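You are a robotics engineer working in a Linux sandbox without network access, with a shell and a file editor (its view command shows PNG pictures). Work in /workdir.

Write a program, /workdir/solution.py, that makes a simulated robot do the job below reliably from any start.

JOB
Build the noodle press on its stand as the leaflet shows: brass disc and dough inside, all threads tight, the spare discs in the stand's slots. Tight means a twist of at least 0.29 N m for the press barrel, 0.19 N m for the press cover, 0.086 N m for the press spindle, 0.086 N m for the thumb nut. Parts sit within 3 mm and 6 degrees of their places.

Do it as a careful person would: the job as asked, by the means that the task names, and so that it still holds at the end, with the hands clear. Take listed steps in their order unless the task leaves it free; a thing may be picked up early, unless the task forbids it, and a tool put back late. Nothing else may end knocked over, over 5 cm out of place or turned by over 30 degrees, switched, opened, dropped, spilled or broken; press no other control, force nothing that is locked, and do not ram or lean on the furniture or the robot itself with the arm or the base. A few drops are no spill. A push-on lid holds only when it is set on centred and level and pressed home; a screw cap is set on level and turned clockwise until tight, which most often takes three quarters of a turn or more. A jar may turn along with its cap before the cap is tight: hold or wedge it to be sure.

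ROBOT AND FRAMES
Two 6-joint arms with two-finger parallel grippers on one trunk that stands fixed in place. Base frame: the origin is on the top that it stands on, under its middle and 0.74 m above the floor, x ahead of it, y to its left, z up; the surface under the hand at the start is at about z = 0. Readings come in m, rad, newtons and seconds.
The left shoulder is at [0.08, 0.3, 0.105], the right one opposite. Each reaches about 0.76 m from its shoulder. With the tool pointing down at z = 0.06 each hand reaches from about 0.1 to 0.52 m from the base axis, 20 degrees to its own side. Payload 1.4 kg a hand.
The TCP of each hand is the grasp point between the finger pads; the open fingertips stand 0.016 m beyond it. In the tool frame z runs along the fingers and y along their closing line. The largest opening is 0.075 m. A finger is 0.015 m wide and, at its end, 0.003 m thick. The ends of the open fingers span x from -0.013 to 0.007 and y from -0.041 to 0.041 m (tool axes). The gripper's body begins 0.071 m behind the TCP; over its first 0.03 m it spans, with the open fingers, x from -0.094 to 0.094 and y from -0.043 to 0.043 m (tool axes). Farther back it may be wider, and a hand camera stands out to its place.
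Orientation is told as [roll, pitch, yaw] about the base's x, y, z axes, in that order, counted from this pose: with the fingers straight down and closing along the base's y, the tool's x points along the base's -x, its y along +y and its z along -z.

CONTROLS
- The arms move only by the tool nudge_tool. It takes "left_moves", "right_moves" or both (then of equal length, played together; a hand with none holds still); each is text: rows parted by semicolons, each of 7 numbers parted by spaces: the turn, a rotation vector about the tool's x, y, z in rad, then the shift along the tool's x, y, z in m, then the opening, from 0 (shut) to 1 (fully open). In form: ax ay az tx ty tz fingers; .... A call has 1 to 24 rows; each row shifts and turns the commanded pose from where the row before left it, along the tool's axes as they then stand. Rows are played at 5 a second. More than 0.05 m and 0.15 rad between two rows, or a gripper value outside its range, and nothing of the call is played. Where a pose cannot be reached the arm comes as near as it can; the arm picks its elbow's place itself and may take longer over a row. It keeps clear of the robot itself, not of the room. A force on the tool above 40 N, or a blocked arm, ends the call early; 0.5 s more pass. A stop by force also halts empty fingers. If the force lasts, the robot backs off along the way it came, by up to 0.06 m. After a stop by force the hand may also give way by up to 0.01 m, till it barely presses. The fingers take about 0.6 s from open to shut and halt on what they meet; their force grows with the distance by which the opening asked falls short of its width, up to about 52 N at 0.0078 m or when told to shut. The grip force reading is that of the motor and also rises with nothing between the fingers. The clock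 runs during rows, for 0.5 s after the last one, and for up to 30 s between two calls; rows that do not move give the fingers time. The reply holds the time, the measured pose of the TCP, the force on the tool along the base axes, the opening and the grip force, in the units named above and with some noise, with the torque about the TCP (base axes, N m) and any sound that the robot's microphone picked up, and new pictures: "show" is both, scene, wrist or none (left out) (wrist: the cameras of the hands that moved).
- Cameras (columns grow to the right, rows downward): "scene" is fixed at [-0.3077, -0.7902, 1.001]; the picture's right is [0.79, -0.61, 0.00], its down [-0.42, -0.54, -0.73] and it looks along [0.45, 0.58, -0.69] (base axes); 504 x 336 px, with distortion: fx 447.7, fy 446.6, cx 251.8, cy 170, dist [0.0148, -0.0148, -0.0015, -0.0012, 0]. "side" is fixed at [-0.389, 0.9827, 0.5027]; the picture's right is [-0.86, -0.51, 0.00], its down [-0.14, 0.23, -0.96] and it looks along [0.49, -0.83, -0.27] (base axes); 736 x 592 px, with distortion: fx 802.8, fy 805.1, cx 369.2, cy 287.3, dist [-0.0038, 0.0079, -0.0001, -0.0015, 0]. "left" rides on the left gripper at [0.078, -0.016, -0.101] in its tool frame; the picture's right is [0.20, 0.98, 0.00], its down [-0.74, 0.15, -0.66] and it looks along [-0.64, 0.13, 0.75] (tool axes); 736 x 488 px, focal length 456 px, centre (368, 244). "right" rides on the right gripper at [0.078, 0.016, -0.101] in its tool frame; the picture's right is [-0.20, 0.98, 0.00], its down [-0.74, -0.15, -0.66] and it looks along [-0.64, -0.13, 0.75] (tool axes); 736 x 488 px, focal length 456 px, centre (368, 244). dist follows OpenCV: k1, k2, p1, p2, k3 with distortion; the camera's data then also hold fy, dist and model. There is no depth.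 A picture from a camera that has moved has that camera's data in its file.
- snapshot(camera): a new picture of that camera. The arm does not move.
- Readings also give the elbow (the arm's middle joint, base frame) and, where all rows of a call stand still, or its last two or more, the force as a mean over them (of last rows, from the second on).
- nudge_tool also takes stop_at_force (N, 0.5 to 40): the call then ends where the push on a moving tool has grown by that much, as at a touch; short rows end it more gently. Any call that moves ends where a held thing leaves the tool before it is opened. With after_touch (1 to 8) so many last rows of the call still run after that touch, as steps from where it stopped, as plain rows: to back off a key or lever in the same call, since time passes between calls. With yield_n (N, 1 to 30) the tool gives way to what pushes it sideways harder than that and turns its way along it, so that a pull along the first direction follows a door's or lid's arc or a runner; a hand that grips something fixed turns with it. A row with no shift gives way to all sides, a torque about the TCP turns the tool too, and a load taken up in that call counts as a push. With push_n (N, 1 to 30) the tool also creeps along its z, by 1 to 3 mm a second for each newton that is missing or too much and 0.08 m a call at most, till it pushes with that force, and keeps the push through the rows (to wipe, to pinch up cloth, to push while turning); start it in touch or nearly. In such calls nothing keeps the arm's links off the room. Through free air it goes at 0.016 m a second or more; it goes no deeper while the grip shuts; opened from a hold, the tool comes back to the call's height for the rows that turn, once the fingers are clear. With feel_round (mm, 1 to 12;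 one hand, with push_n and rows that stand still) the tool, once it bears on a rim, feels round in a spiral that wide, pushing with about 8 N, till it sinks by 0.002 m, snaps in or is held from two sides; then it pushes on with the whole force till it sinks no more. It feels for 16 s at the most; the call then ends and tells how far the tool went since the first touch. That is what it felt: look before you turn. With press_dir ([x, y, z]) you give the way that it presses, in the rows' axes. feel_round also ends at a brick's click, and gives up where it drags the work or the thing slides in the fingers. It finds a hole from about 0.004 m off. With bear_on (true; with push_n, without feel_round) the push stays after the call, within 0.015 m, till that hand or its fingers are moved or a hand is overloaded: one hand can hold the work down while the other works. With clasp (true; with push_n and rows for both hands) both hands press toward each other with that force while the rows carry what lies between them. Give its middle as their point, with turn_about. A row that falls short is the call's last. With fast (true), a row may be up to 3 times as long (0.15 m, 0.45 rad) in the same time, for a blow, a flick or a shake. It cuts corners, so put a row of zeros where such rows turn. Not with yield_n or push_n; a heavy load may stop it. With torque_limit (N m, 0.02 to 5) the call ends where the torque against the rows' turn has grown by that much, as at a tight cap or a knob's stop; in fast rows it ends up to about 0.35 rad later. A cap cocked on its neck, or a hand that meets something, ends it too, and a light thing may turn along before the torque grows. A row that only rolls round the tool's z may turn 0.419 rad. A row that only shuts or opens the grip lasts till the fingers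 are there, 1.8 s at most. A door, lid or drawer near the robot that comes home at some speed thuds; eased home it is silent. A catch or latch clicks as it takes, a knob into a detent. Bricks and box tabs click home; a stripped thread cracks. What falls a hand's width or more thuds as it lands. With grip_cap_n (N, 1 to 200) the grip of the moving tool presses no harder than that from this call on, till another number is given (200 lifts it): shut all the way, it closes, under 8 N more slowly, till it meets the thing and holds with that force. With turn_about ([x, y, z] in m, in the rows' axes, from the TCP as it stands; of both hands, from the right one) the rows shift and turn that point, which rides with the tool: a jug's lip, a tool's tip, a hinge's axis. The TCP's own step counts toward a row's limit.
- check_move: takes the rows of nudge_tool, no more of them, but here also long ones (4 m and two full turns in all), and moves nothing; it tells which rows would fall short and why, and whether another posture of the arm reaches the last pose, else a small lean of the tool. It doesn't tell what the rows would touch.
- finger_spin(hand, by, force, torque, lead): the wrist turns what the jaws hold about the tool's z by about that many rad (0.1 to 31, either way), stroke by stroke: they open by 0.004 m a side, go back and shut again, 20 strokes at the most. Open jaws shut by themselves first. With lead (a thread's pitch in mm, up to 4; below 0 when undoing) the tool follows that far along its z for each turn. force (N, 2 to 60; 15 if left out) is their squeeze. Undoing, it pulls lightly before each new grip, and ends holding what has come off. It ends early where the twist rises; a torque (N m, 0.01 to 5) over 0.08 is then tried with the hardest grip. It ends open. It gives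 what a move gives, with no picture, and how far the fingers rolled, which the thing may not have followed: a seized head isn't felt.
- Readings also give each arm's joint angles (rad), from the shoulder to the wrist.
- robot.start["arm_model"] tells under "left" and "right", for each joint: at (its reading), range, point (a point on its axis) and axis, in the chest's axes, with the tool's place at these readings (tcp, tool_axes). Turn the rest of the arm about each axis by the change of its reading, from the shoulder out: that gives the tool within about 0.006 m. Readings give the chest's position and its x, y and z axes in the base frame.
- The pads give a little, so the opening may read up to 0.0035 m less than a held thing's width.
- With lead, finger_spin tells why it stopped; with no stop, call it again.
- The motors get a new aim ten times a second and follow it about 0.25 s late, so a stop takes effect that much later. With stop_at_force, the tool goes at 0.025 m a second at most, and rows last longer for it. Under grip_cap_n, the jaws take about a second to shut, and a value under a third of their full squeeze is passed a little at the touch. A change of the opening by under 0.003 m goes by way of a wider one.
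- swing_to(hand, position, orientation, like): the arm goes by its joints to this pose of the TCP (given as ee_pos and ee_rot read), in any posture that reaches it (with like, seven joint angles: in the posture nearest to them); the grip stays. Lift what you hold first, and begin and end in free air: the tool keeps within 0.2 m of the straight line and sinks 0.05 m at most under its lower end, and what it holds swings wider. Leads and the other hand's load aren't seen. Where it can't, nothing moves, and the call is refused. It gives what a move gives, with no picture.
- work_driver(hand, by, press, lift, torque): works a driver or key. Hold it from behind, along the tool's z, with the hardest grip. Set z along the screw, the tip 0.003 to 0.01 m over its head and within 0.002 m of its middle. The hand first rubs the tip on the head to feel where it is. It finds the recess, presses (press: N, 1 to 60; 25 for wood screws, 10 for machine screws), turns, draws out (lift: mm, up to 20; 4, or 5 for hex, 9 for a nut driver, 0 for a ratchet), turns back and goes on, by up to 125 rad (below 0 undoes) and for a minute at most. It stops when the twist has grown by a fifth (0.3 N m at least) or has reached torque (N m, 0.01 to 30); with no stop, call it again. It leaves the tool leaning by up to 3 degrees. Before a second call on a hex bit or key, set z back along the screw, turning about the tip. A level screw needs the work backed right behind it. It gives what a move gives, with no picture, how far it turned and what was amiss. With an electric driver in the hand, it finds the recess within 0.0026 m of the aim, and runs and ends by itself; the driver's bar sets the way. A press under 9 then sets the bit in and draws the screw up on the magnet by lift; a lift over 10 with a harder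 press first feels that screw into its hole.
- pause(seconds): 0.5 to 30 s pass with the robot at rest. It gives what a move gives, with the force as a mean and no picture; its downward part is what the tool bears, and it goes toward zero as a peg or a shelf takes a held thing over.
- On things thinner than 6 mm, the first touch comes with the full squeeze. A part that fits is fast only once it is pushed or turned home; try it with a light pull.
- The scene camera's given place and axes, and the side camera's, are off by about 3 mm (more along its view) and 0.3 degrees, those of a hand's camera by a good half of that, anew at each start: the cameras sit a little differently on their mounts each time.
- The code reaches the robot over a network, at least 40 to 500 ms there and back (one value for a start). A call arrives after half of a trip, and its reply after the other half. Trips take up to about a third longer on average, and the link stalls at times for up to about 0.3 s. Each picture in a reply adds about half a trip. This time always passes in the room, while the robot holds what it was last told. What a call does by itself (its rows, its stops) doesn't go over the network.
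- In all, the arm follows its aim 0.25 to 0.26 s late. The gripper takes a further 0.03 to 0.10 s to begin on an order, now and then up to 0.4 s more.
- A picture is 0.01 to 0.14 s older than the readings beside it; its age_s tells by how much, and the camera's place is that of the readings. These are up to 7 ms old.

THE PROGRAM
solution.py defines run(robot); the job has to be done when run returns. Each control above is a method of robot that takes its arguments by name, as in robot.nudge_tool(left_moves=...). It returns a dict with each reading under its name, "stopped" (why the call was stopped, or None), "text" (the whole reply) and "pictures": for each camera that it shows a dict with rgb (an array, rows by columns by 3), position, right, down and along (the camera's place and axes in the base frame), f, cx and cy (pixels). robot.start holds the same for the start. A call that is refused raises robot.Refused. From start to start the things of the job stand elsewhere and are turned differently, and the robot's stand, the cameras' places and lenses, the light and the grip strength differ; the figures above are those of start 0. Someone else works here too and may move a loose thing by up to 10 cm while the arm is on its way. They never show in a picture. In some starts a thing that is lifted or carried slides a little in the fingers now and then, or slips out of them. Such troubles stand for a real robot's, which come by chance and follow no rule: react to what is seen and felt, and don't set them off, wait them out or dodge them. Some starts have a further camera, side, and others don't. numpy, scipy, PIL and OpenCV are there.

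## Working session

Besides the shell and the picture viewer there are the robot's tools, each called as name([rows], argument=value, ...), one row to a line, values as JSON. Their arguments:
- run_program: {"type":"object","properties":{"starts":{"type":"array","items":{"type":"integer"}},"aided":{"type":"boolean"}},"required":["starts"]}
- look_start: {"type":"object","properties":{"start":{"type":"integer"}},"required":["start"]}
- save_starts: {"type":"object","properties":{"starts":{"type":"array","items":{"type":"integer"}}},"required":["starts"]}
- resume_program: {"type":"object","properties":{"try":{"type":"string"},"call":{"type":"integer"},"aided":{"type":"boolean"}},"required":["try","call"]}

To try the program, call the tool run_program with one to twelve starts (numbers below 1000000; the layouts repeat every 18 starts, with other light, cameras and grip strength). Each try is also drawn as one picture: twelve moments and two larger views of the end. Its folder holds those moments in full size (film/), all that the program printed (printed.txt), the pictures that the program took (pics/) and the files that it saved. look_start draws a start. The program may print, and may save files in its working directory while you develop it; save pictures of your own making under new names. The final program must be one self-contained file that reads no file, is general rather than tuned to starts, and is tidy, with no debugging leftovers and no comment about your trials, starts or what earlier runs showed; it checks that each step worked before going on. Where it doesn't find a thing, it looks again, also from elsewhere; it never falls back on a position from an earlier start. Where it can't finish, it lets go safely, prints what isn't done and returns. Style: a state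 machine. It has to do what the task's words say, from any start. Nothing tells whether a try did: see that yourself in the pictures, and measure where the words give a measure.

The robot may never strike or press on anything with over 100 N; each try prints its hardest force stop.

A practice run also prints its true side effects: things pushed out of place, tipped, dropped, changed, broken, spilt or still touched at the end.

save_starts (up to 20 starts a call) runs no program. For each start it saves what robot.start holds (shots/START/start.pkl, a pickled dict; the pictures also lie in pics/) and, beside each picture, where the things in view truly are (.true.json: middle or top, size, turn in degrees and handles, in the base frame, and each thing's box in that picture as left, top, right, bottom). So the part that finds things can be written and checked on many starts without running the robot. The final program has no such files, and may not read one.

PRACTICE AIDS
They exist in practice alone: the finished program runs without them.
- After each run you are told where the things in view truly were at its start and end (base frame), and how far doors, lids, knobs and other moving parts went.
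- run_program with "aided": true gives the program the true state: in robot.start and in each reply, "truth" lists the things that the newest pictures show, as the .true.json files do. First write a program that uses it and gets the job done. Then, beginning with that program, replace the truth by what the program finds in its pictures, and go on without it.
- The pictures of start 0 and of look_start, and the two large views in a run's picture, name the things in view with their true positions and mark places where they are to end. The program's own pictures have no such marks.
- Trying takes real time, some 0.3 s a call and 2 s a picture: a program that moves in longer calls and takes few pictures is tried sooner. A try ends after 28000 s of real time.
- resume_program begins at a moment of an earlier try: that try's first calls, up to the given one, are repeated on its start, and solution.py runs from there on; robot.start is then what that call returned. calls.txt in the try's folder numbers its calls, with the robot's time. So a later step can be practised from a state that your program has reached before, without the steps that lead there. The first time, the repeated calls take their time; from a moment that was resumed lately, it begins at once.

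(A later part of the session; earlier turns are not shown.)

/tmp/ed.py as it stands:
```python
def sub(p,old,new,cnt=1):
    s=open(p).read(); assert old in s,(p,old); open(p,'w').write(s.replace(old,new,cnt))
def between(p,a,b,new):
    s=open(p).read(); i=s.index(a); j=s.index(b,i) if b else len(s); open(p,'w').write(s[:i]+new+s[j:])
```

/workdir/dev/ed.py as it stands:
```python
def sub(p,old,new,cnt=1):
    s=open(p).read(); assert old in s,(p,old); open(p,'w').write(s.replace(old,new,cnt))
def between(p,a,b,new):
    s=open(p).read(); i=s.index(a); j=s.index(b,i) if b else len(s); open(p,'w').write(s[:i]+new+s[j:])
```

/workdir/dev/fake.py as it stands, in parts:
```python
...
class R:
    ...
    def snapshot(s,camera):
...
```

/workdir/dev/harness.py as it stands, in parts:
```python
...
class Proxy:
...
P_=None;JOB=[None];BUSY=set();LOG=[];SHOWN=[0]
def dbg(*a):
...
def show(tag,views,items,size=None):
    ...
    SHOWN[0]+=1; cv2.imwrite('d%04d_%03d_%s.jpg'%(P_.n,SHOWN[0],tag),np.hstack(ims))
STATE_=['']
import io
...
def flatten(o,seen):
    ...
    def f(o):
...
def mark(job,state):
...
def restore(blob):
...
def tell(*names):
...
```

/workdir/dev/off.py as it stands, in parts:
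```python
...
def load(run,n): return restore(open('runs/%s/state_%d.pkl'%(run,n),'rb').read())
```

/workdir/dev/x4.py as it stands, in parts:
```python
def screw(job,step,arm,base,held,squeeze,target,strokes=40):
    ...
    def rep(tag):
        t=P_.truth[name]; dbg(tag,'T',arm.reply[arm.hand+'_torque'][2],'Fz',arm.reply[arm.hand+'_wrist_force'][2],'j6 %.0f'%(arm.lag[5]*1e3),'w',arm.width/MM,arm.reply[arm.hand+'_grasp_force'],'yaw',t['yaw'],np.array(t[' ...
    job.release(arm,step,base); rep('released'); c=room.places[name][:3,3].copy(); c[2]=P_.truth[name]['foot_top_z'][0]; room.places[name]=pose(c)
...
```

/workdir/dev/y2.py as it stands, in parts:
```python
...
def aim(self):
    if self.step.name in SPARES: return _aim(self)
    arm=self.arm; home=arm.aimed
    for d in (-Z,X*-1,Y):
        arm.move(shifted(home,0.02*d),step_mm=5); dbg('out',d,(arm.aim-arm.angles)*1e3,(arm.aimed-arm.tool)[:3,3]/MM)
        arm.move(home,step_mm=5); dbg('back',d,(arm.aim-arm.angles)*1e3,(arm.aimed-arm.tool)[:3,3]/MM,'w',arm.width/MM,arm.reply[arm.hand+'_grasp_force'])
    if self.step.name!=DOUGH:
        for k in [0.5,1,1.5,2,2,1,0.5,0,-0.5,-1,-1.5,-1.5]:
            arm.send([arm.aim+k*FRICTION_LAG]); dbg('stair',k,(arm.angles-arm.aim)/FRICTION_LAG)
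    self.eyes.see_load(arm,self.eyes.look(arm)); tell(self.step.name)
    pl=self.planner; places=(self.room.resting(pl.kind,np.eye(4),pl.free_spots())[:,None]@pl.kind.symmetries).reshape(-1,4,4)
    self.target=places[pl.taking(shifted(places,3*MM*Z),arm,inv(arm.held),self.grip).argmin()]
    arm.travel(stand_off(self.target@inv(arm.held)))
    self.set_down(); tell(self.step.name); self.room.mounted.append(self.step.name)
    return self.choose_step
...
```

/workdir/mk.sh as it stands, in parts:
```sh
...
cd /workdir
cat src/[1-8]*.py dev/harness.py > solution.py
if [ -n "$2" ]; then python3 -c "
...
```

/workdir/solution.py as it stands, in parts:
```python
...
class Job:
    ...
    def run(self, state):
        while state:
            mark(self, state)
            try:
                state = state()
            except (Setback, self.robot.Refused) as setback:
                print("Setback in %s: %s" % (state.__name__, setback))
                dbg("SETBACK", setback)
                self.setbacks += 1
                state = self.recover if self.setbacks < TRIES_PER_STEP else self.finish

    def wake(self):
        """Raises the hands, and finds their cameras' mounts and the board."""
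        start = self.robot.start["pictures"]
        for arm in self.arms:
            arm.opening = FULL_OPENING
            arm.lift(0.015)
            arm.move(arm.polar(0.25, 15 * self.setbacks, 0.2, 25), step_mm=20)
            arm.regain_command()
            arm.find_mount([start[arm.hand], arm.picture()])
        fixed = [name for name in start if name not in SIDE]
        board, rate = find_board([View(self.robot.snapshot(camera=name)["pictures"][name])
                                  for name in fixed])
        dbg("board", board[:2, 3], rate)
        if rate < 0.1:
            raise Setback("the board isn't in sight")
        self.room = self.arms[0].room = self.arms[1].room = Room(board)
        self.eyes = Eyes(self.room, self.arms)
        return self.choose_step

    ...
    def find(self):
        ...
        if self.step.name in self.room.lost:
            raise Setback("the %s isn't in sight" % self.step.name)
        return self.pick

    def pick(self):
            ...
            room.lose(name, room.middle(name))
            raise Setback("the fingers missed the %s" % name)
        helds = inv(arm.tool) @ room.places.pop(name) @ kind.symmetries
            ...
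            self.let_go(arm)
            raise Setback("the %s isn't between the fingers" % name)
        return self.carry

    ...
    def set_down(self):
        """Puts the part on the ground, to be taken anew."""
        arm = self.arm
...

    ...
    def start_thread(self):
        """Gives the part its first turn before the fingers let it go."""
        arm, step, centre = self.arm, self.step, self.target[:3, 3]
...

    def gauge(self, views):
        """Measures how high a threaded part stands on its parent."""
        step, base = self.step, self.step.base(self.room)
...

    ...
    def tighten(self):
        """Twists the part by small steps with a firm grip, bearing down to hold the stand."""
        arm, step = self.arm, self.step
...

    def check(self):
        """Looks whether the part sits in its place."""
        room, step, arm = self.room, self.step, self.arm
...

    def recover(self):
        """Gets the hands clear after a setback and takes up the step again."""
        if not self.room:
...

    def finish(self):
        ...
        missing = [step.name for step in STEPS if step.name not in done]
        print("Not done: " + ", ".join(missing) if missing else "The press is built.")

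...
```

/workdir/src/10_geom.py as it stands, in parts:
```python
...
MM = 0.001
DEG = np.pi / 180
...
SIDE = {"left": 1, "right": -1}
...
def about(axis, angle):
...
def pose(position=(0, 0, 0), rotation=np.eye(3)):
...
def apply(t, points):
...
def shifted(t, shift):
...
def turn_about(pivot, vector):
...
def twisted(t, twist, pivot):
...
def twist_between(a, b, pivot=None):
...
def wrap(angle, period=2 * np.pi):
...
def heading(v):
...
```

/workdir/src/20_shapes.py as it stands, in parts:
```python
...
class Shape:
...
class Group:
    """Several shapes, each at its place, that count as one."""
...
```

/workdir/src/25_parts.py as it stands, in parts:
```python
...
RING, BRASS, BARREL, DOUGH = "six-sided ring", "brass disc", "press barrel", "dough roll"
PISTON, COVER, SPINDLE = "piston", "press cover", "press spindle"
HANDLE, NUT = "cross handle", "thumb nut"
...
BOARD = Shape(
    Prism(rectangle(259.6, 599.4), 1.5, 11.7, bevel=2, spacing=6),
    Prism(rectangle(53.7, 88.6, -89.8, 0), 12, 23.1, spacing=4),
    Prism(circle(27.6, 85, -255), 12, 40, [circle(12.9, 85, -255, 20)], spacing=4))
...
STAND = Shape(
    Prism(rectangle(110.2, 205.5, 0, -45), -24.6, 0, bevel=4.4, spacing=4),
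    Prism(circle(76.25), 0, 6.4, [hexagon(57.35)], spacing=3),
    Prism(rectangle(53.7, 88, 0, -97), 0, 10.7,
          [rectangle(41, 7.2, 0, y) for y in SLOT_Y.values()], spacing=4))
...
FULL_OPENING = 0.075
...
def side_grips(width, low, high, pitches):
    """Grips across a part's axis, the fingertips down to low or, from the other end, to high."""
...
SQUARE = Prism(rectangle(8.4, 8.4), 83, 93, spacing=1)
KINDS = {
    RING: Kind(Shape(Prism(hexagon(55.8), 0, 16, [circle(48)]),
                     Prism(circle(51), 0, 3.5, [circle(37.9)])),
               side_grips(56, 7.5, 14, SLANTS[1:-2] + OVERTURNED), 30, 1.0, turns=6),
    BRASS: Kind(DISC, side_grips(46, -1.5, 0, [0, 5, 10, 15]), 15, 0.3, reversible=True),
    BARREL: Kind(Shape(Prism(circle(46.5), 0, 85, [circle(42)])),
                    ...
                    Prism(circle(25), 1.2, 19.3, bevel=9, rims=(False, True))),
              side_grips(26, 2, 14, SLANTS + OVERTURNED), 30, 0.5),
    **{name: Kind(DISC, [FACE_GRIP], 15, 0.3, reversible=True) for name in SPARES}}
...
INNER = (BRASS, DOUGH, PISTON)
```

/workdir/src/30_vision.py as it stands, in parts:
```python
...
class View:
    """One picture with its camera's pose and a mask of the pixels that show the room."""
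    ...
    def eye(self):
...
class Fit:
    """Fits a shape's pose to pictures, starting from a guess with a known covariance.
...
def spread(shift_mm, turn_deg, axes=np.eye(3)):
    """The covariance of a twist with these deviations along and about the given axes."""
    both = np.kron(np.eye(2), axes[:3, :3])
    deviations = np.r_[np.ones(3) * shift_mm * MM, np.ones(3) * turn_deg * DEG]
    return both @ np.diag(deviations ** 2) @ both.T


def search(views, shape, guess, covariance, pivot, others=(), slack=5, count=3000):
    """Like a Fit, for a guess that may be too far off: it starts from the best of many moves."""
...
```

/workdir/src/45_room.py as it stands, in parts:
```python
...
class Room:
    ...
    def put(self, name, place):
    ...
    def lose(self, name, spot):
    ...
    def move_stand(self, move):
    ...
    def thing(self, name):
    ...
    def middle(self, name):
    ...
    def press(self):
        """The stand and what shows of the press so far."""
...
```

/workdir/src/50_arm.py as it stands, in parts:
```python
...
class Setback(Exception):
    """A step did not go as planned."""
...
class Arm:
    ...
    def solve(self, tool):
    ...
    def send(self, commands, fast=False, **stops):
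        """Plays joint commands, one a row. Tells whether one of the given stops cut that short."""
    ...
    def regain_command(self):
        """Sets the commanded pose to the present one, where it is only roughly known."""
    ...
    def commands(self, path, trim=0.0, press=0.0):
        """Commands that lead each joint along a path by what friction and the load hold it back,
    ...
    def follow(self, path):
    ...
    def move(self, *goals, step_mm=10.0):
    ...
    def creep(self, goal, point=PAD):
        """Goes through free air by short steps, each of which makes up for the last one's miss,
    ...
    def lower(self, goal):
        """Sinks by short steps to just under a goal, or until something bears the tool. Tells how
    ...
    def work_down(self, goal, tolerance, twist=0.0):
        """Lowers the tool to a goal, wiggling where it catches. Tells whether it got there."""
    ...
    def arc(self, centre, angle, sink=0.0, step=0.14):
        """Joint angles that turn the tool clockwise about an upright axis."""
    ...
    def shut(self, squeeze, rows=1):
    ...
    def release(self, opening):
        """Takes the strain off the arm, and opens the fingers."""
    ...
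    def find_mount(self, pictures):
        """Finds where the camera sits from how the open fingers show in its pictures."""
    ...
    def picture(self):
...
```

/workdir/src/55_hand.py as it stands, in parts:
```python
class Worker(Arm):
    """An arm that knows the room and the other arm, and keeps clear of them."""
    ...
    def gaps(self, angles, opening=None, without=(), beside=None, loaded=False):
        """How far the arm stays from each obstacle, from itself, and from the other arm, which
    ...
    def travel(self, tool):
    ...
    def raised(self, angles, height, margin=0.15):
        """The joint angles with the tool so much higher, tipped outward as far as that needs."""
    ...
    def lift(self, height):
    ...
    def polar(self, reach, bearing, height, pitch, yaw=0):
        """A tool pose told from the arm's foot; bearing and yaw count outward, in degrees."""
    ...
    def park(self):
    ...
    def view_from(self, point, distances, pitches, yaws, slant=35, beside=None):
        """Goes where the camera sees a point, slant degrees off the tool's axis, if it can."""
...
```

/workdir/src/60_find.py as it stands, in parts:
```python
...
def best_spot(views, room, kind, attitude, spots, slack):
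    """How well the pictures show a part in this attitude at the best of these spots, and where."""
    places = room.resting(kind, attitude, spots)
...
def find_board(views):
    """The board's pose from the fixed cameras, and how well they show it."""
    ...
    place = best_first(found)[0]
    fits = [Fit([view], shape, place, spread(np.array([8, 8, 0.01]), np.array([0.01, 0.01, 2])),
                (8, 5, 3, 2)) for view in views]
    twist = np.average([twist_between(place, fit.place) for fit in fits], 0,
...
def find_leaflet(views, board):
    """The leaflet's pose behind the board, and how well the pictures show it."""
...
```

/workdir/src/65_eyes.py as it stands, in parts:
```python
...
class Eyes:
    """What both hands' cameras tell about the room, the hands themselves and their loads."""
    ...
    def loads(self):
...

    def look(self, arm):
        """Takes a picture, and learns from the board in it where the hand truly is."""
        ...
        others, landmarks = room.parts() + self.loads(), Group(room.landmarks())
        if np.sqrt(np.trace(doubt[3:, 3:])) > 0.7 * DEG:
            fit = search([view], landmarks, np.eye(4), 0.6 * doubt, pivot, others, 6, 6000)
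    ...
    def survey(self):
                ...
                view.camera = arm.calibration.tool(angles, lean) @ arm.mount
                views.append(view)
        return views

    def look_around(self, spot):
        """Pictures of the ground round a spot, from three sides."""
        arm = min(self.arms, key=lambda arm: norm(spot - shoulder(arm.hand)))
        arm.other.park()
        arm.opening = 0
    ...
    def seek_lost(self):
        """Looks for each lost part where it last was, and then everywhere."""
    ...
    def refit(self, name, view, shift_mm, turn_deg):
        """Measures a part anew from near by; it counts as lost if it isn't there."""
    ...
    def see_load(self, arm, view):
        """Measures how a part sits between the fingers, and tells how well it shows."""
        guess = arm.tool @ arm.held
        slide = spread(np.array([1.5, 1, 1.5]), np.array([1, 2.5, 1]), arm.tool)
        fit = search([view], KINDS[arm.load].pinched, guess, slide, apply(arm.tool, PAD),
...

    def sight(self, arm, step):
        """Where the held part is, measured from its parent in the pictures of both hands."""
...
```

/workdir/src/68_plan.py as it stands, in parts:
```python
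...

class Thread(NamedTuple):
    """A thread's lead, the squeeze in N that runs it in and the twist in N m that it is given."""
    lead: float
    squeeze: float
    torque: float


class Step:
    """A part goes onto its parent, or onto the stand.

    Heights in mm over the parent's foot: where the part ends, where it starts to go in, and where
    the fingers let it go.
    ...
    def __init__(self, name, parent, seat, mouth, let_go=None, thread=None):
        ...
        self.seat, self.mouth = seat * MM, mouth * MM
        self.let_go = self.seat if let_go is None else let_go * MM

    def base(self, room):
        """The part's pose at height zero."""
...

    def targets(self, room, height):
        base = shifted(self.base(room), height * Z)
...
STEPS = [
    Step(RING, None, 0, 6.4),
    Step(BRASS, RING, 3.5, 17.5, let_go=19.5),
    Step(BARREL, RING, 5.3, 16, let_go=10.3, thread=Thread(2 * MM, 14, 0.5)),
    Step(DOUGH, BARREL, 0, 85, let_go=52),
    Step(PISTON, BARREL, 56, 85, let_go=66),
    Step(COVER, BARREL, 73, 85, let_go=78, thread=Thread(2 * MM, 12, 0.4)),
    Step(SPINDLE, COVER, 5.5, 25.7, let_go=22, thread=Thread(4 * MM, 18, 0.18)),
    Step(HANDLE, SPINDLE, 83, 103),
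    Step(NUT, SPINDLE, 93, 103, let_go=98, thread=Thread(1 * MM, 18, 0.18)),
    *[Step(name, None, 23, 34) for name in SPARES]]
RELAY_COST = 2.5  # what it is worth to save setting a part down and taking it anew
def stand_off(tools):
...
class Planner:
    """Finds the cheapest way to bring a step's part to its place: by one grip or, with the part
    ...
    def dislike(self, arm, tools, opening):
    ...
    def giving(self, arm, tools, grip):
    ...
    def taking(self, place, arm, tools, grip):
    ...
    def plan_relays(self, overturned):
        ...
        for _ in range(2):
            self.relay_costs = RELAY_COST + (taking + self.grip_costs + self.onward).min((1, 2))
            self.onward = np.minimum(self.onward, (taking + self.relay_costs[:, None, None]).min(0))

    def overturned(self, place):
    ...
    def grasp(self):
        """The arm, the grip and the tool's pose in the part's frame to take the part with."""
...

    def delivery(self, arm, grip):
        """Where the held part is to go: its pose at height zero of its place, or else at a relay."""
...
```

```bash
cd /workdir && cat > /tmp/e2.py <<'EOF'
import sys; sys.path.insert(0,'dev')
from ed import *
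sub('src/25_parts.py','side_grips(26, 2, 14,','side_grips(26, 4, 14,')
p='src/65_eyes.py'
between(p,'    def look(self, arm):','        if np.sqrt(np.trace','''    def besides(self, things):
        """All else, which may hide these things."""
        return self.loads() + [other for other in self.room.things()
                               if not any(other[1] is place for _, place in things)]

    def aligned(self, view, things, doubt, pivot):
        """The view with its camera placed by these things, and the doubt that remains."""
        fit = Fit([view], Group(things), np.eye(4), doubt, (7, 4, 2), self.besides(things), pivot)
        dbg("  aligned", fit.score, fit.count, twist_between(np.eye(4), fit.place, pivot) / U)
        view = copy(view)
        view.camera = inv(fit.place) @ view.camera
        return view, inv(fit.information + inv(doubt))

    def look(self, arm):
        """Takes a picture, and learns from the board and the press where the hand truly is."""
        view, things = arm.look(), [(BOARD, self.room.board)] + self.room.press()
        doubt, pivot = arm.calibration.doubt(arm.angles, arm.lean), arm.tool[:3, 3]
        others, landmarks = self.besides(things), Group(things)
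''')
sub(p,'''                views.append(view)
        return views
''','''                views.append(view)
        leaflet, rate = find_leaflet(views, self.room.board)
        dbg("leaflet", rate, (inv(self.room.board) @ leaflet)[:3, 3])
        if rate > 0.15:
            self.room.leaflets = [leaflet]
        return views
''')
between(p,'    def sight(self',None,'''    def track_stand(self, views):
        """Measures where the stand has slid to on the board."""
        room, centre = self.room, self.room.stand[:3, 3]
        views = [self.aligned(view, [(BOARD, room.board)], spread(1, 0.2), view.eye)[0]
                 for view in views]
        fit = search(views, Group(room.press()), np.eye(4), spread([2, 2, 0.3], [0.01, 0.01, 1]),
                     centre, self.besides(room.press()))
        slide = twist_between(np.eye(4), fit.place, centre) * [1, 1, 0, 0, 0, 1]
        dbg("stand", fit.score, fit.count, slide / U, "was", (inv(room.board) @ room.stand)[:2, 3] / MM)
        tell("press stand")
        if fit.score > 0.3 and (norm(slide[:2]) > 1.5 * MM or abs(slide[5]) > 0.7 * DEG):
            room.move_stand(twisted(np.eye(4), slide, centre))

    def sight(self, arm, step, views):
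        """The move from where the held part is thought to be to where these pictures show it,
        each measured from the part's parent."""
        room, guess, mouth = self.room, arm.tool @ arm.held, step.entry(self.room)
        parent = room.thing(step.parent) if step.parent else (STAND, room.stand)
        prior, total, pull = spread(1.6, 0.6), 0, 0
        for view in views:
            view, doubt = self.aligned(view, [parent], spread(2, 0.2), mouth)
            fit = search([view], step.kind.pinched, guess, prior, mouth, room.things())
            weight = inv(doubt + inv(fit.information + inv(3 * prior)) + spread(0.3, 0.5))
            total, pull = total + weight, pull + weight @ twist_between(guess, fit.place, mouth)
            dbg("  sight", fit.score, fit.count, twist_between(guess, fit.place, mouth) / U)
            show("sight", [view], [(step.kind.pinched, fit.place), parent])
        dbg("sighted", np.linalg.solve(total, pull) / U, "+-", np.sqrt(np.diag(inv(total))) / U)
        return twisted(np.eye(4), np.linalg.solve(total, pull), mouth)

    def locate(self, step, views, guesses):
        """Where a part sits on the press, from the best of some guesses."""
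        fits = [Fit(views, step.kind.shape, guess, spread(1.5, 1.5), (6, 4, 2),
                    self.room.things([step.name]), apply(guess, step.kind.middle))
                for guess in guesses]
        fit = max(fits, key=lambda fit: (fit.score - 0.2) * fit.count)
        dbg("locate", step.name, fit.score, fit.count, (fit.place - step.base(self.room))[:3, 3] / MM, fit.place[:2, 2] / DEG, "yaw", heading(fit.place[:3, 0]) / DEG, np.array([f.score for f in fits]), [f.count for f in fits])
        show("locate", views, [(step.kind.shape, fit.place)] + self.room.press()[-1:])
        tell(step.name)
        return fit

    def see_square(self, arm):
        """Measures which way the spindle's square points."""
        place = self.room.places[SPINDLE]
        top = apply(place, SQUARE.high * Z)
        rest = [(Shape(*(prism for prism in KINDS[SPINDLE].shape.prisms if prism is not SQUARE)),
                 place)]
        views = [self.aligned(self.look(arm), rest, spread(2, 0.2), top)[0]
                 for yaws in ((-45, -35, -25), (-10, 0, 10), (25, 35, 45))
                 if arm.view_from(top, (0.12, 0.14, 0.17, 0.2), (20, 27, 35, 45), yaws, slant=21)]
        keep("square", views, place)
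        fits = [Fit(views, Shape(SQUARE), turned, spread(0.1, [0.01, 0.01, 1.5]), (2,), rest, top)
                for turned in place @ about(Z, np.arange(0, 90, 3) * DEG)]
        fit = max(fits, key=lambda fit: fit.merit)
        dbg("square", wrap(heading(fit.place[:3, 0]), np.pi / 2) / DEG, fit.merit, (100 * np.array([f.merit for f in fits])).astype(int))
        show("square", views, [(Shape(SQUARE), fit.place)] + rest, 0.02)
        tell(SPINDLE)
        if fit.merit < 0.15:
            raise Setback("the spindle's square isn't in sight")
        self.room.put(SPINDLE, pose(place[:3, 3]) @ about(Z, heading(fit.place[:3, 0])))
''')

p='src/68_plan.py'
between(p,'class Thread(','class Step:','''class Thread(NamedTuple):
    """A thread's lead and the squeeze in N that runs it in. It is tightened in steps of notch
    degrees, bearing down with press newtons, until the torque reads so many N m."""
    lead: float
    squeeze: float
    notch: float
    press: float
    torque: float


''')
sub(p,'''else let_go * MM
''','''else let_go * MM
        self.tolerance = 0.28 * (self.mouth - self.let_go) + MM
''')
sub(p,'''    def targets(self''','''    def entry(self, room):
        return self.base(room)[:3, 3] + self.mouth * Z

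    def targets(self''')
sub(p,'Thread(2 * MM, 14, 0.5)','Thread(2 * MM, 14, 2, 8, 0.58)')
sub(p,'Thread(2 * MM, 12, 0.4)','Thread(2 * MM, 12, 2, 6, 0.45)')
sub(p,'Thread(4 * MM, 18, 0.18)','Thread(4 * MM, 18, 0.8, 2, 0.27)')
sub(p,'Thread(1 * MM, 18, 0.18)','Thread(1 * MM, 18, 0.8, 2, 0.27)')
sub(p,'''            self.relay_costs = RELAY_COST + (taking + self.grip_costs + self.onward).min((1, 2))
''','''            self.relay_costs = RELAY_COST + (taking + self.grip_costs + self.onward).min((1, 2))
''')
between(p,'    def delivery(self',None,'''    def relay(self, arm, grip):
        """The cost and the pose of the best place to set the held part down."""
        self.plan_relays(self.overturned(arm.tool @ arm.held))
        tools = self.kind.symmetries @ inv(arm.held)
        costs = np.array([self.taking(shifted(place, 3 * MM * Z), arm, tools, grip) + min(cost, 99)
                          for place, cost in zip(self.relays, self.relay_costs)])
        relay, turn = np.unravel_index(costs.argmin(), costs.shape)
        return costs.min(), self.relays[relay] @ self.kind.symmetries[turn]

    def delivery(self, arm, grip):
        """Whether the held part can go straight to its place, and its pose: there at height zero,
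        or else at a relay."""
        tools = self.kind.symmetries @ inv(arm.held)
        bases = (self.step.targets(self.room, 0)[:, None] @ self.kind.symmetries).reshape(-1, 4, 4)
        costs = self.giving(arm, tools, grip)
        if not costs.min() < self.onward.min() + RELAY_COST:
            cost, relay = self.relay(arm, grip)
            dbg("delivery", costs.min(), "relayed", cost)
            if cost < costs.min():
                return False, relay
        if costs.min() == np.inf:
            raise Setback("no place to bring the %s to" % self.step.name)
        if self.step.thread:
            turned = [self.giving(arm, about(Z, -angle * DEG) @ tools, grip) for angle in (30, 60, 90)]
            costs = costs + np.minimum(turned, 4).sum(0)
        return True, bases[costs.argmin()]

    def stroke(self):
        """The arm, the tool's pose in the part's frame and the angle of a stroke that turns it."""
        step, choices = self.step, []
        ends = pose([self.room.places[step.name][:3, 3] + 8 * MM * Z,
                     step.base(self.room)[:3, 3] + step.seat * Z])
        for arm in self.arms:
            for grip in self.kind.grips:
                tools = about(Z, np.arange(0, -360, -10) * DEG) @ grip.tool
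                worst = costs = self.dislike(arm, ends[:, None] @ tools, grip.opening).max(0)
                for tens in range(1, 17):
                    worst = np.maximum(worst, np.roll(costs, -tens))
                    choices.append((grip.cost + worst.min() + 20 / tens, arm, tools[worst.argmin()],
                                    tens * 10 * DEG))
        cost, *choice = min(choices, key=lambda choice: choice[0])
        dbg("stroke", cost, choice[0].hand, "pitch", np.arccos(-choice[1][2, 2]) / DEG, choice[2] / DEG)
        if cost == np.inf:
            raise Setback("no hand can turn the %s" % step.name)
        return choice
''')
sub('src/30_vision.py','np.ones(3) * shift_mm * MM, np.ones(3) * turn_deg * DEG','np.ones(3) * shift_mm * MM, np.ones(3) * turn_deg * DEG')
sub('src/65_eyes.py','spread(np.array([1.5, 1, 1.5]), np.array([1, 2.5, 1]), arm.tool)','spread([1.5, 1, 1.5], [1, 2.5, 1], arm.tool)')
sub('src/60_find.py','''spread(np.array([8, 8, 0.01]), np.array([0.01, 0.01, 2])),
                (8, 5, 3, 2)) for view in views]''','''spread([8, 8, 0.01], [0.01, 0.01, 2]), (8, 5, 3, 2))
            for view in views]''')
EOF
python3 /tmp/e2.py; cat > src/70_job.py <<'EOF'
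# ---------------------------------------------------------------------------------------------
# The state machine. Each state is a method that returns the next one.
# ---------------------------------------------------------------------------------------------

MOST_SETBACKS, MOST_STATES = 8, 70  # for one step of the leaflet
AHEAD = [(-30, -15, 0, 15, 30)]
BOTH_SIDES = [(-50, -40, -30, -20), (20, 30, 40, 50)]


class Job:
    def __init__(self, robot):
        self.robot = robot
        self.arms = [Worker(robot, hand) for hand in SIDE]
        self.arms[0].other, self.arms[1].other = self.arms[::-1]
        self.room = self.eyes = self.step = self.planner = None
        self.arm = self.grip = self.target = self.stance = self.sweep = None
        self.placed = False  # whether the step's part has been let go at its place
        self.setbacks = self.states = self.turns = self.stalls = 0

    def run(self, state):
        while state:
            self.states += 1
            if self.setbacks > MOST_SETBACKS or self.states > MOST_STATES:
                state = self.finish
            mark(self, state)
            try:
                state = state()
            except (Setback, self.robot.Refused) as setback:
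                print("Setback in %s: %s" % (state.__name__, setback))
                dbg("SETBACK", setback)
                self.setbacks += 1
                state = self.recover

    def wake(self):
        """Raises the hands, and finds their cameras' mounts and the board."""
        start = self.robot.start["pictures"]
        for arm in self.arms:
            arm.lift(0.015)
            arm.move(arm.polar(0.25, 5 * self.setbacks, 0.2, 25), step_mm=20)
            arm.regain_command()
            arm.find_mount([start[arm.hand], arm.picture()])
        fixed = [name for name in start if name not in SIDE]
        board, rate = find_board([View(self.robot.snapshot(camera=name)["pictures"][name])
                                  for name in fixed])
        dbg("board", board[:2, 3], rate)
        if rate < 0.1:
            raise Setback("the board isn't in sight")
        self.room = self.arms[0].room = self.arms[1].room = Room(board)
        self.eyes = Eyes(self.room, self.arms)
        return self.choose_step

    def choose_step(self):
        self.step = next((step for step in STEPS if step.name not in self.room.mounted), None)
        self.setbacks, self.states, self.placed = 0, 0, False
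        return self.find if self.step else self.finish

    def find(self):
        if self.step.name == HANDLE:
            self.eyes.see_square(self.arm)
        if self.step.name in self.room.lost:
            self.eyes.seek_lost()
        if self.step.name in self.room.lost:
            raise Setback("the %s isn't in sight" % self.step.name)
        return self.pick

    def pick(self):
        room, name, kind = self.room, self.step.name, self.step.kind
        self.planner, self.placed = Planner(room, self.arms, self.step), False
        self.arm, self.grip, tool = self.planner.grasp()
        arm = self.arm
        arm.opening, arm.grip_cap = self.grip.opening, kind.squeeze
        arm.travel(stand_off(room.places[name] @ tool))
        self.eyes.refit(name, self.eyes.look(arm), 2.5, 1.5)
        arm.move(shifted(room.places[name] @ tool, 10 * MM * Z))
        self.eyes.refit(name, self.eyes.look(arm), 1.5, 1)
        arm.creep(room.places[name] @ tool)
        arm.shut(kind.squeeze, rows=4)
        dbg("width", arm.width / MM, arm.reply[arm.hand + "_grasp_force"])
        if not self.grip.fits(arm.width):
            room.lose(name, room.middle(name))
            raise Setback("the fingers missed the %s" % name)
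        helds = inv(arm.tool) @ room.places.pop(name) @ kind.symmetries
        arm.load, arm.held = name, helds[np.trace(helds @ self.grip.tool, 0, 1, 2).argmax()]
        arm.lift(0.045 if name == SPINDLE else 0.03)
        if self.eyes.see_load(arm, self.eyes.look(arm)) < 0.25 and name in SPARES:
            self.lose_load()
            raise Setback("the %s isn't between the fingers" % name)
        return self.carry

    def carry(self):
        direct, self.target = self.planner.delivery(self.arm, self.grip)
        if not direct:
            return self.regrip
        self.arm.travel(shifted(self.target, (self.step.mouth + 0.02) * Z) @ inv(self.arm.held))
        return self.aim

    def regrip(self):
        """Puts the part on the ground, to be taken anew."""
        self.set_down(self.target)
        self.eyes.refit(self.step.name, self.eyes.look(self.arm), 2.5, 2)
        return self.pick

    def aim(self):
        """Holds the part over its place, and sees from three sides how far it is off."""
        arm, step, room = self.arm, self.step, self.room
        self.eyes.see_load(arm, self.eyes.look(arm))
        over = shifted(self.target, (step.mouth + 8 * MM) * Z) @ inv(arm.held)
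        arm.move(over, step_mm=4)
        deepest = shifted(self.target, step.let_go * Z) @ inv(arm.held)
        turns = np.outer([0, -0.8, -1.6] if step.thread else [0], Z)
        views = self.watch(turn_about(step.entry(room), turns) @ deepest, BOTH_SIDES)
        on_stand = inv(room.stand) @ self.target
        self.eyes.track_stand(views)
        views.append(self.eyes.look(arm))
        self.eyes.see_load(arm, views[-1])
        keep("aim", views, arm.tool @ arm.held)
        self.target = inv(self.eyes.sight(arm, step, views)) @ shifted(room.stand @ on_stand, step.let_go * Z)
        return self.insert

    def insert(self):
        arm, step = self.arm, self.step
        goal, depth = self.target @ inv(arm.held), step.mouth - step.let_go
        over = shifted(goal, max(depth + 1.5 * MM, 0) * Z)
        arm.creep(over, apply(inv(over), step.entry(self.room)))
        tell(step.name, step.parent)
        if depth > 0 and not arm.work_down(goal, step.tolerance, 0 if step.thread else 4 * DEG):
            raise Setback("the %s doesn't go in" % step.name)
        tell(step.name, step.parent)
        if step.thread:
            return self.start_thread
        self.let_go()
        return self.check

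    def start_thread(self):
        """Gives the part its first turn before the fingers let it go."""
        arm, centre = self.arm, self.target[:3, 3]
        turns = np.arange(1, 10) * 10 * DEG
        clear = arm.dislike(turn_about(centre, np.outer(-turns, Z)) @ arm.tool) < 6
        angle = 10 * DEG * np.cumprod(clear).sum()
        arm.send(arm.commands(arm.arc(centre, angle)), torque_limit=0.2)
        dbg("first turn", angle / DEG, (arm.tool @ arm.held - self.target)[:3, 3] / MM, arm.torque)
        tell(self.step.name)
        self.let_go()
        self.turns = 0
        return self.take_stance

    def take_stance(self):
        """Brings the hand that can turn the part best to the start of its stroke."""
        self.gauge()
        arm, self.stance, self.sweep = self.planner.stroke()
        if arm is not self.arm:
            self.arm.park()
        self.arm, self.stalls, start = arm, 0, self.stroke_start()
        above = arm.calibration.tool(arm.raised(arm.solve(start), 0.035, 0.05))
        turns = np.outer(np.linspace(0, -self.sweep, 6), Z)
        self.watch([above, *turn_about(self.step.entry(self.room), turns) @ start], AHEAD)
        arm.opening = self.grip.opening
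        arm.travel(above)
        self.eyes.look(arm)
        return self.screw

    def screw(self):
        """Runs the thread in by a few strokes."""
        arm, step, thread = self.arm, self.step, self.step.thread
        centre = step.entry(self.room)
        arm.move(self.stroke_start())
        self.eyes.look(arm)
        for last in (False, False, True):
            start = self.stroke_start()
            arm.creep(start)
            self.grip_part(thread.squeeze)
            snug = arm.send(arm.commands(arm.arc(centre, self.sweep, 1.5 * MM)),
                            torque_limit=min(0.1, thread.torque / 4))
            turned = -twist_between(start, arm.aimed)[5]
            self.turns += turned / (2 * np.pi)
            self.stalls = self.stalls + 1 if snug else 0
            dbg("stroke", self.turns, snug, turned / DEG, "T", arm.torque, "w", arm.width / MM)
            tell(step.name, "press stand")
            arm.release(self.grip.opening)
            self.room.put(step.name, shifted(self.room.places[step.name],
                                             -thread.lead * turned / (2 * np.pi) * Z))
            if snug or last:
                break
            arm.send(arm.commands(arm.arc(centre, -turned, step=0.28)), fast=True)
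        height = self.gauge()
        arm.send(arm.commands(arm.arc(centre, -turned, step=0.28)), fast=True)
        overdue = self.turns > (step.let_go - step.seat) / thread.lead + 1.5
        if self.stalls >= 3 or (height < step.seat + 2 * MM and (snug or overdue)):
            return self.tighten
        if overdue and height > step.let_go - MM:
            self.placed = False
            raise Setback("the %s doesn't take its thread" % step.name)
        return self.screw

    def tighten(self):
        """Twists the part by small steps with a firm grip, bearing down to hold the stand."""
        arm, thread, centre = self.arm, self.step.thread, self.step.entry(self.room)
        arm.follow(arm.arc(centre, 0.3 * self.sweep))
        start = turn_about(centre, -0.3 * self.sweep * Z) @ self.stroke_start()
        arm.creep(start)
        self.grip_part(45)
        for count in range(1, 21):
            angles = arm.solve(turn_about(centre, -count * thread.notch * DEG * Z) @ start)
            arm.send(arm.commands([angles], arm.trim, thread.press))
            dbg("twist", count * thread.notch, arm.torque, arm.reply[arm.hand + "_wrist_force"], -twist_between(start, arm.tool)[5] / DEG)
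            tell(self.step.name, "press stand")
            tight = arm.torque > thread.torque
            if tight:
                break
        arm.release(self.grip.opening)
        if not tight:
            arm.follow(arm.arc(centre, twist_between(self.stroke_start(), arm.aimed)[5]))
            return self.screw
        arm.lift(0.035)
        return self.check

    def check(self):
        """Looks whether the part sits in its place."""
        room, step, arm = self.room, self.step, self.arm
        if step.name in (DOUGH, PISTON):
            arm.view_from(step.entry(room), (0.16, 0.18, 0.2), (10, 15, 20, 25, 30), (-20, 0, 20),
                          slant=24)
        views = [self.eyes.look(arm), self.eyes.look(arm.other)]
        self.eyes.track_stand(views[1:])
        seats = step.targets(room, step.seat)
        seat = seats[np.abs(seats[:, :3, 0] @ self.target[:3, 0]).argmax()]
        keep("check", views, seat)
        if not self.eyes.seated(step, views, seat):
            raise Setback("the %s doesn't sit in its place" % step.name)
        room.put(step.name, seat)
        room.mounted.append(step.name)
        return self.choose_step

    def tamp(self):
        """Rubs a part that has caught on the rim down with the shut fingertips."""
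        arm, step = self.arm, self.step
        tool = pose(step.entry(self.room), (self.target @ inv(arm.held))[:3, :3]) @ pose(-0.015 * Z)
        arm.shut(10)
        arm.travel(shifted(tool, (2 * step.kind.middle[2] + 0.01) * Z))
        arm.work_down(shifted(tool, -0.011 * Z), 0)
        arm.lift(0.045)
        arm.release(FULL_OPENING)
        return self.check

    def take_back(self):
        """Sees what has become of a part that didn't come to sit in its place."""
        room, step = self.room, self.step
        fit = self.eyes.locate(step, [self.eyes.look(arm) for arm in self.arms],
                               shifted(self.target, np.outer([0, 5, 10, 20], MM * Z)))
        if fit.score > 0.3 and step.name not in INNER:
            room.put(step.name, fit.place)
        else:
            room.lose(step.name, step.entry(room))
        return self.find

    def recover(self):
        """Gets the hands clear after a setback and takes up the step again."""
        arm = self.arm
        if not arm:
            return self.find if self.room else self.wake
        if arm.load and (arm.emptied or not self.grip.fits(arm.width)):
            self.lose_load()
        if not arm.load:
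            arm.release(max(arm.opening, arm.width + 12 * MM))
        if arm.gaps(arm.aim, loaded=True).min() < 10 * MM:
            arm.lift(0.04)
        if not self.placed:
            with suppress(Setback):
                arm.other.park()
            return self.carry if arm.load else self.find
        if self.step.thread:
            return self.take_stance
        return self.tamp if self.step.name in INNER and self.setbacks % 3 else self.take_back

    def finish(self):
        if self.arm and self.arm.load:
            with suppress(Setback, self.robot.Refused):
                self.arm.lift(0.04)
                self.set_down(self.planner.relay(self.arm, self.grip)[1])
        for arm in self.arms if self.room else []:
            with suppress(Setback, self.robot.Refused):
                if not arm.load:
                    arm.release(max(arm.opening, arm.width + 12 * MM))
                arm.park()
        missing = [step.name for step in STEPS if not self.room or step.name not in self.room.mounted]
        print("Not done: " + ", ".join(missing) if missing else "The press is built.")

    # What the states share

    def watch(self, tools, sides):
        """Pictures of the step's place from the other hand, which keeps clear of these poses."""
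        arm, point = self.arm, self.step.entry(self.room)
        arm.other.opening = FULL_OPENING
        postures = [arm.aim, *arm.calibration.angles(np.array(tools))]
        views = [self.eyes.look(arm.other) for yaws in sides
                 if arm.other.view_from(point, (0.25, 0.28, 0.32, 0.37), (15, 25, 35, 45), yaws,
                                        beside=postures)]
        if not views:
            arm.other.park()
        return views

    def set_down(self, place):
        arm = self.arm
        arm.travel(stand_off(place @ inv(arm.held)))
        self.eyes.see_load(arm, self.eyes.look(arm))
        goal = place @ inv(arm.held)
        arm.move(shifted(goal, 12 * MM * Z))
        arm.creep(shifted(goal, 6 * MM * Z))
        arm.lower(goal)
        self.room.put(arm.load, place)
        arm.release(self.grip.opening)
        arm.move(shifted(goal, 12 * MM * Z), stand_off(goal))

    def let_go(self):
        self.room.put(self.step.name, self.target)
        self.placed = True
        self.arm.release(self.arm.width + 10 * MM)
        self.arm.lift(0.035)

    def lose_load(self):
        """Takes note that the fingers are empty. The part may have gone into its place."""
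        step, arm = self.step, self.arm
        spot, arm.load = (arm.tool @ arm.held)[:3, 3], None
        self.placed = norm(spot - step.entry(self.room)) < 0.035
        if self.placed:
            self.room.put(step.name, shifted(step.base(self.room), step.let_go * Z))
        else:
            self.room.lose(step.name, spot)

    def grip_part(self, squeeze):
        self.arm.shut(squeeze)
        if not self.grip.fits(self.arm.width):
            raise Setback("the fingers missed the %s" % self.step.name)

    def stroke_start(self):
        return pose(self.room.places[self.step.name][:3, 3]) @ self.stance

    def gauge(self):
        """Measures how high a threaded part stands on its parent."""
        room, step = self.room, self.step
        views = [self.eyes.look(self.arm), self.eyes.look(self.arm.other)]
        self.eyes.track_stand(views[1:])
        base = step.base(room)
        heights = (room.places[step.name] - base)[2, 3] + np.array([0, -3, 3]) * MM
        keep("gauge", views, base)
        fit = self.eyes.locate(step, views, shifted(base, np.outer(heights, Z)))
        if fit.score < 0.15:
            self.placed = False
            room.lose(step.name, step.entry(room))
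            raise Setback("the %s isn't on its thread" % step.name)
        height = (fit.place - base)[2, 3]
        room.put(step.name, shifted(base, height * Z))
        return height


EOF
cat > /tmp/e3.py <<'EOF'
import sys; sys.path.insert(0,'dev')
from ed import *
sub('src/65_eyes.py','    def see_square(self','''    def seated(self, step, views, seat):
        """Whether a part sits in its place; of one in the barrel, that nothing sticks out."""
        fit = self.locate(step, views, [seat])
        if step.name in (DOUGH, PISTON):
            rises = np.linspace(10 * MM - 2 * step.kind.middle[2], 0, 5) + step.mouth - step.seat
            return self.locate(step, views, shifted(seat, np.outer(rises, Z))).merit < 0.36
        miss = twist_between(seat, fit.place, apply(seat, step.kind.middle))
        dbg("seated", miss / U)
        return fit.score > 0.24 and norm(miss[:3]) < 3.5 * MM and norm(miss[3:]) < 6 * DEG

    def see_square(self''')
sub('dev/harness.py',"STATE_=['']","""def keep(tag,views,extra):
    o=[]
    for v in views:
        o.append((cv2.imencode('.jpg',v.rgb,[1,97])[1],cv2.imencode('.png',v.free)[1],v.camera,v.focal,v.centre,v.lens))
    seen={}; flatten(JOB[0],seen)
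    pickle.dump((o,extra,zlib.compress(pickle.dumps((P_.n,seen,id(JOB[0]),STATE_[0],P_.truth)))),open('k_%s_%d.pkl'%(tag,P_.n),'wb'))
def kept(path):
    o,extra,blob=pickle.load(open(path,'rb')); V=[]
    for r,f,*rest in o:
        v=View.__new__(View); v.rgb=cv2.imdecode(r,1); v.free=cv2.imdecode(f,0); v.camera,v.focal,v.centre,v.lens=rest; v.edge_maps={}; V.append(v)
    return V,extra,restore(blob)[0],pickle.loads(zlib.decompress(blob))[-1]
STATE_=['']""")
EOF
python3 /tmp/e3.py; ./mk.sh y1; cd dev; python3 t5.py | tail -12; cat t2.py
```

```text
108 [ 6.4 -7.2  0. ] 0.19 [ 2.6 -7.4 -0.2] 0.24 4.5s
110 [-1.9 -4.6 -0.1] 0.22 [-1.7 -5.3 -0.1] 0.27 4.1s
111 [ 5.9 -7.8  0.1] 0.20 [ 2.7 -2.6 -0. ] 0.25 4.2s
112 [-4.2 -0.9  0. ] 0.21 [-6.3  2.2  0.1] 0.26 4.0s
113 [-6.   3.2  0.1] 0.20 [-6.3  2.2  0.1] 0.23 4.1s
114 [-3.7  5.4  0. ] 0.18 [-1.5  0.7  0. ] 0.19 4.6s
115 [-9.2  3.4 -0.1] 0.23 [-6.   2.6 -0.1] 0.26 4.2s
116 [-6.1  8.1 -0.1] 0.25 [-1.6  7.  -0. ] 0.28 4.3s
117 [ 0.   2.7 -0. ] 0.26 [-0.1  3.7  0. ] 0.30 4.4s
120 [11.6  7.1 -0.5] 0.25 [ 4.3  7.3 -0.1] 0.26 4.1s
123 [-4.7 18.5  0. ] 0.25 [-4.   7.9  0.1] 0.25 4.2s
125 [-2.9 -2.2 -0.1] 0.18 [-1.3  1.   0.1] 0.21 4.2s
from lib import *
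import time
LOOSE=(BARREL,RING,PISTON,COVER,DOUGH,NUT)
tiles=[t for t in grid(0.56,TILE)+[0.04,0,0] if t[0]>0.1 and min(norm((t-shoulder(h))[:2]) for h in SIDE)<0.53]
for s in eval(sys.argv[1]):
    V,b=views(f'018_start{s}'); room=Room(b); t=time.time(); W=[v.without([(FIXTURES,b)]+room.things()[1:]) for v in V if v.tag=='survey']; o=[]
    for n in LOOSE:
        T=V[-1].l['truth'][n]; c=np.array(T['centre']); f=[type('F',(),dict(merit=r,place=p)) for r,p in sorted(sighting(W,room,n,tiles)[1:],key=lambda f:-f[0])]; d=[norm(apply(k.place,KINDS[n].middle)-c) for k in f]
        o.append('%s %2.0fmm t%3.0f/%3.0f %.2f/%.2f'%(n[-4:],d[0]*1e3,np.arccos(f[0].place[2,2])/DEG,T['tilt'],f[0].merit,max([0]+[k.merit for k,e in zip(f,d) if e>.04])))
        room.places[n]=f[0].place; W=[v.without([room.thing(n)]) for v in W]
    print(s,'|'.join(o),'%.0fs'%(time.time()-t),flush=True)
```

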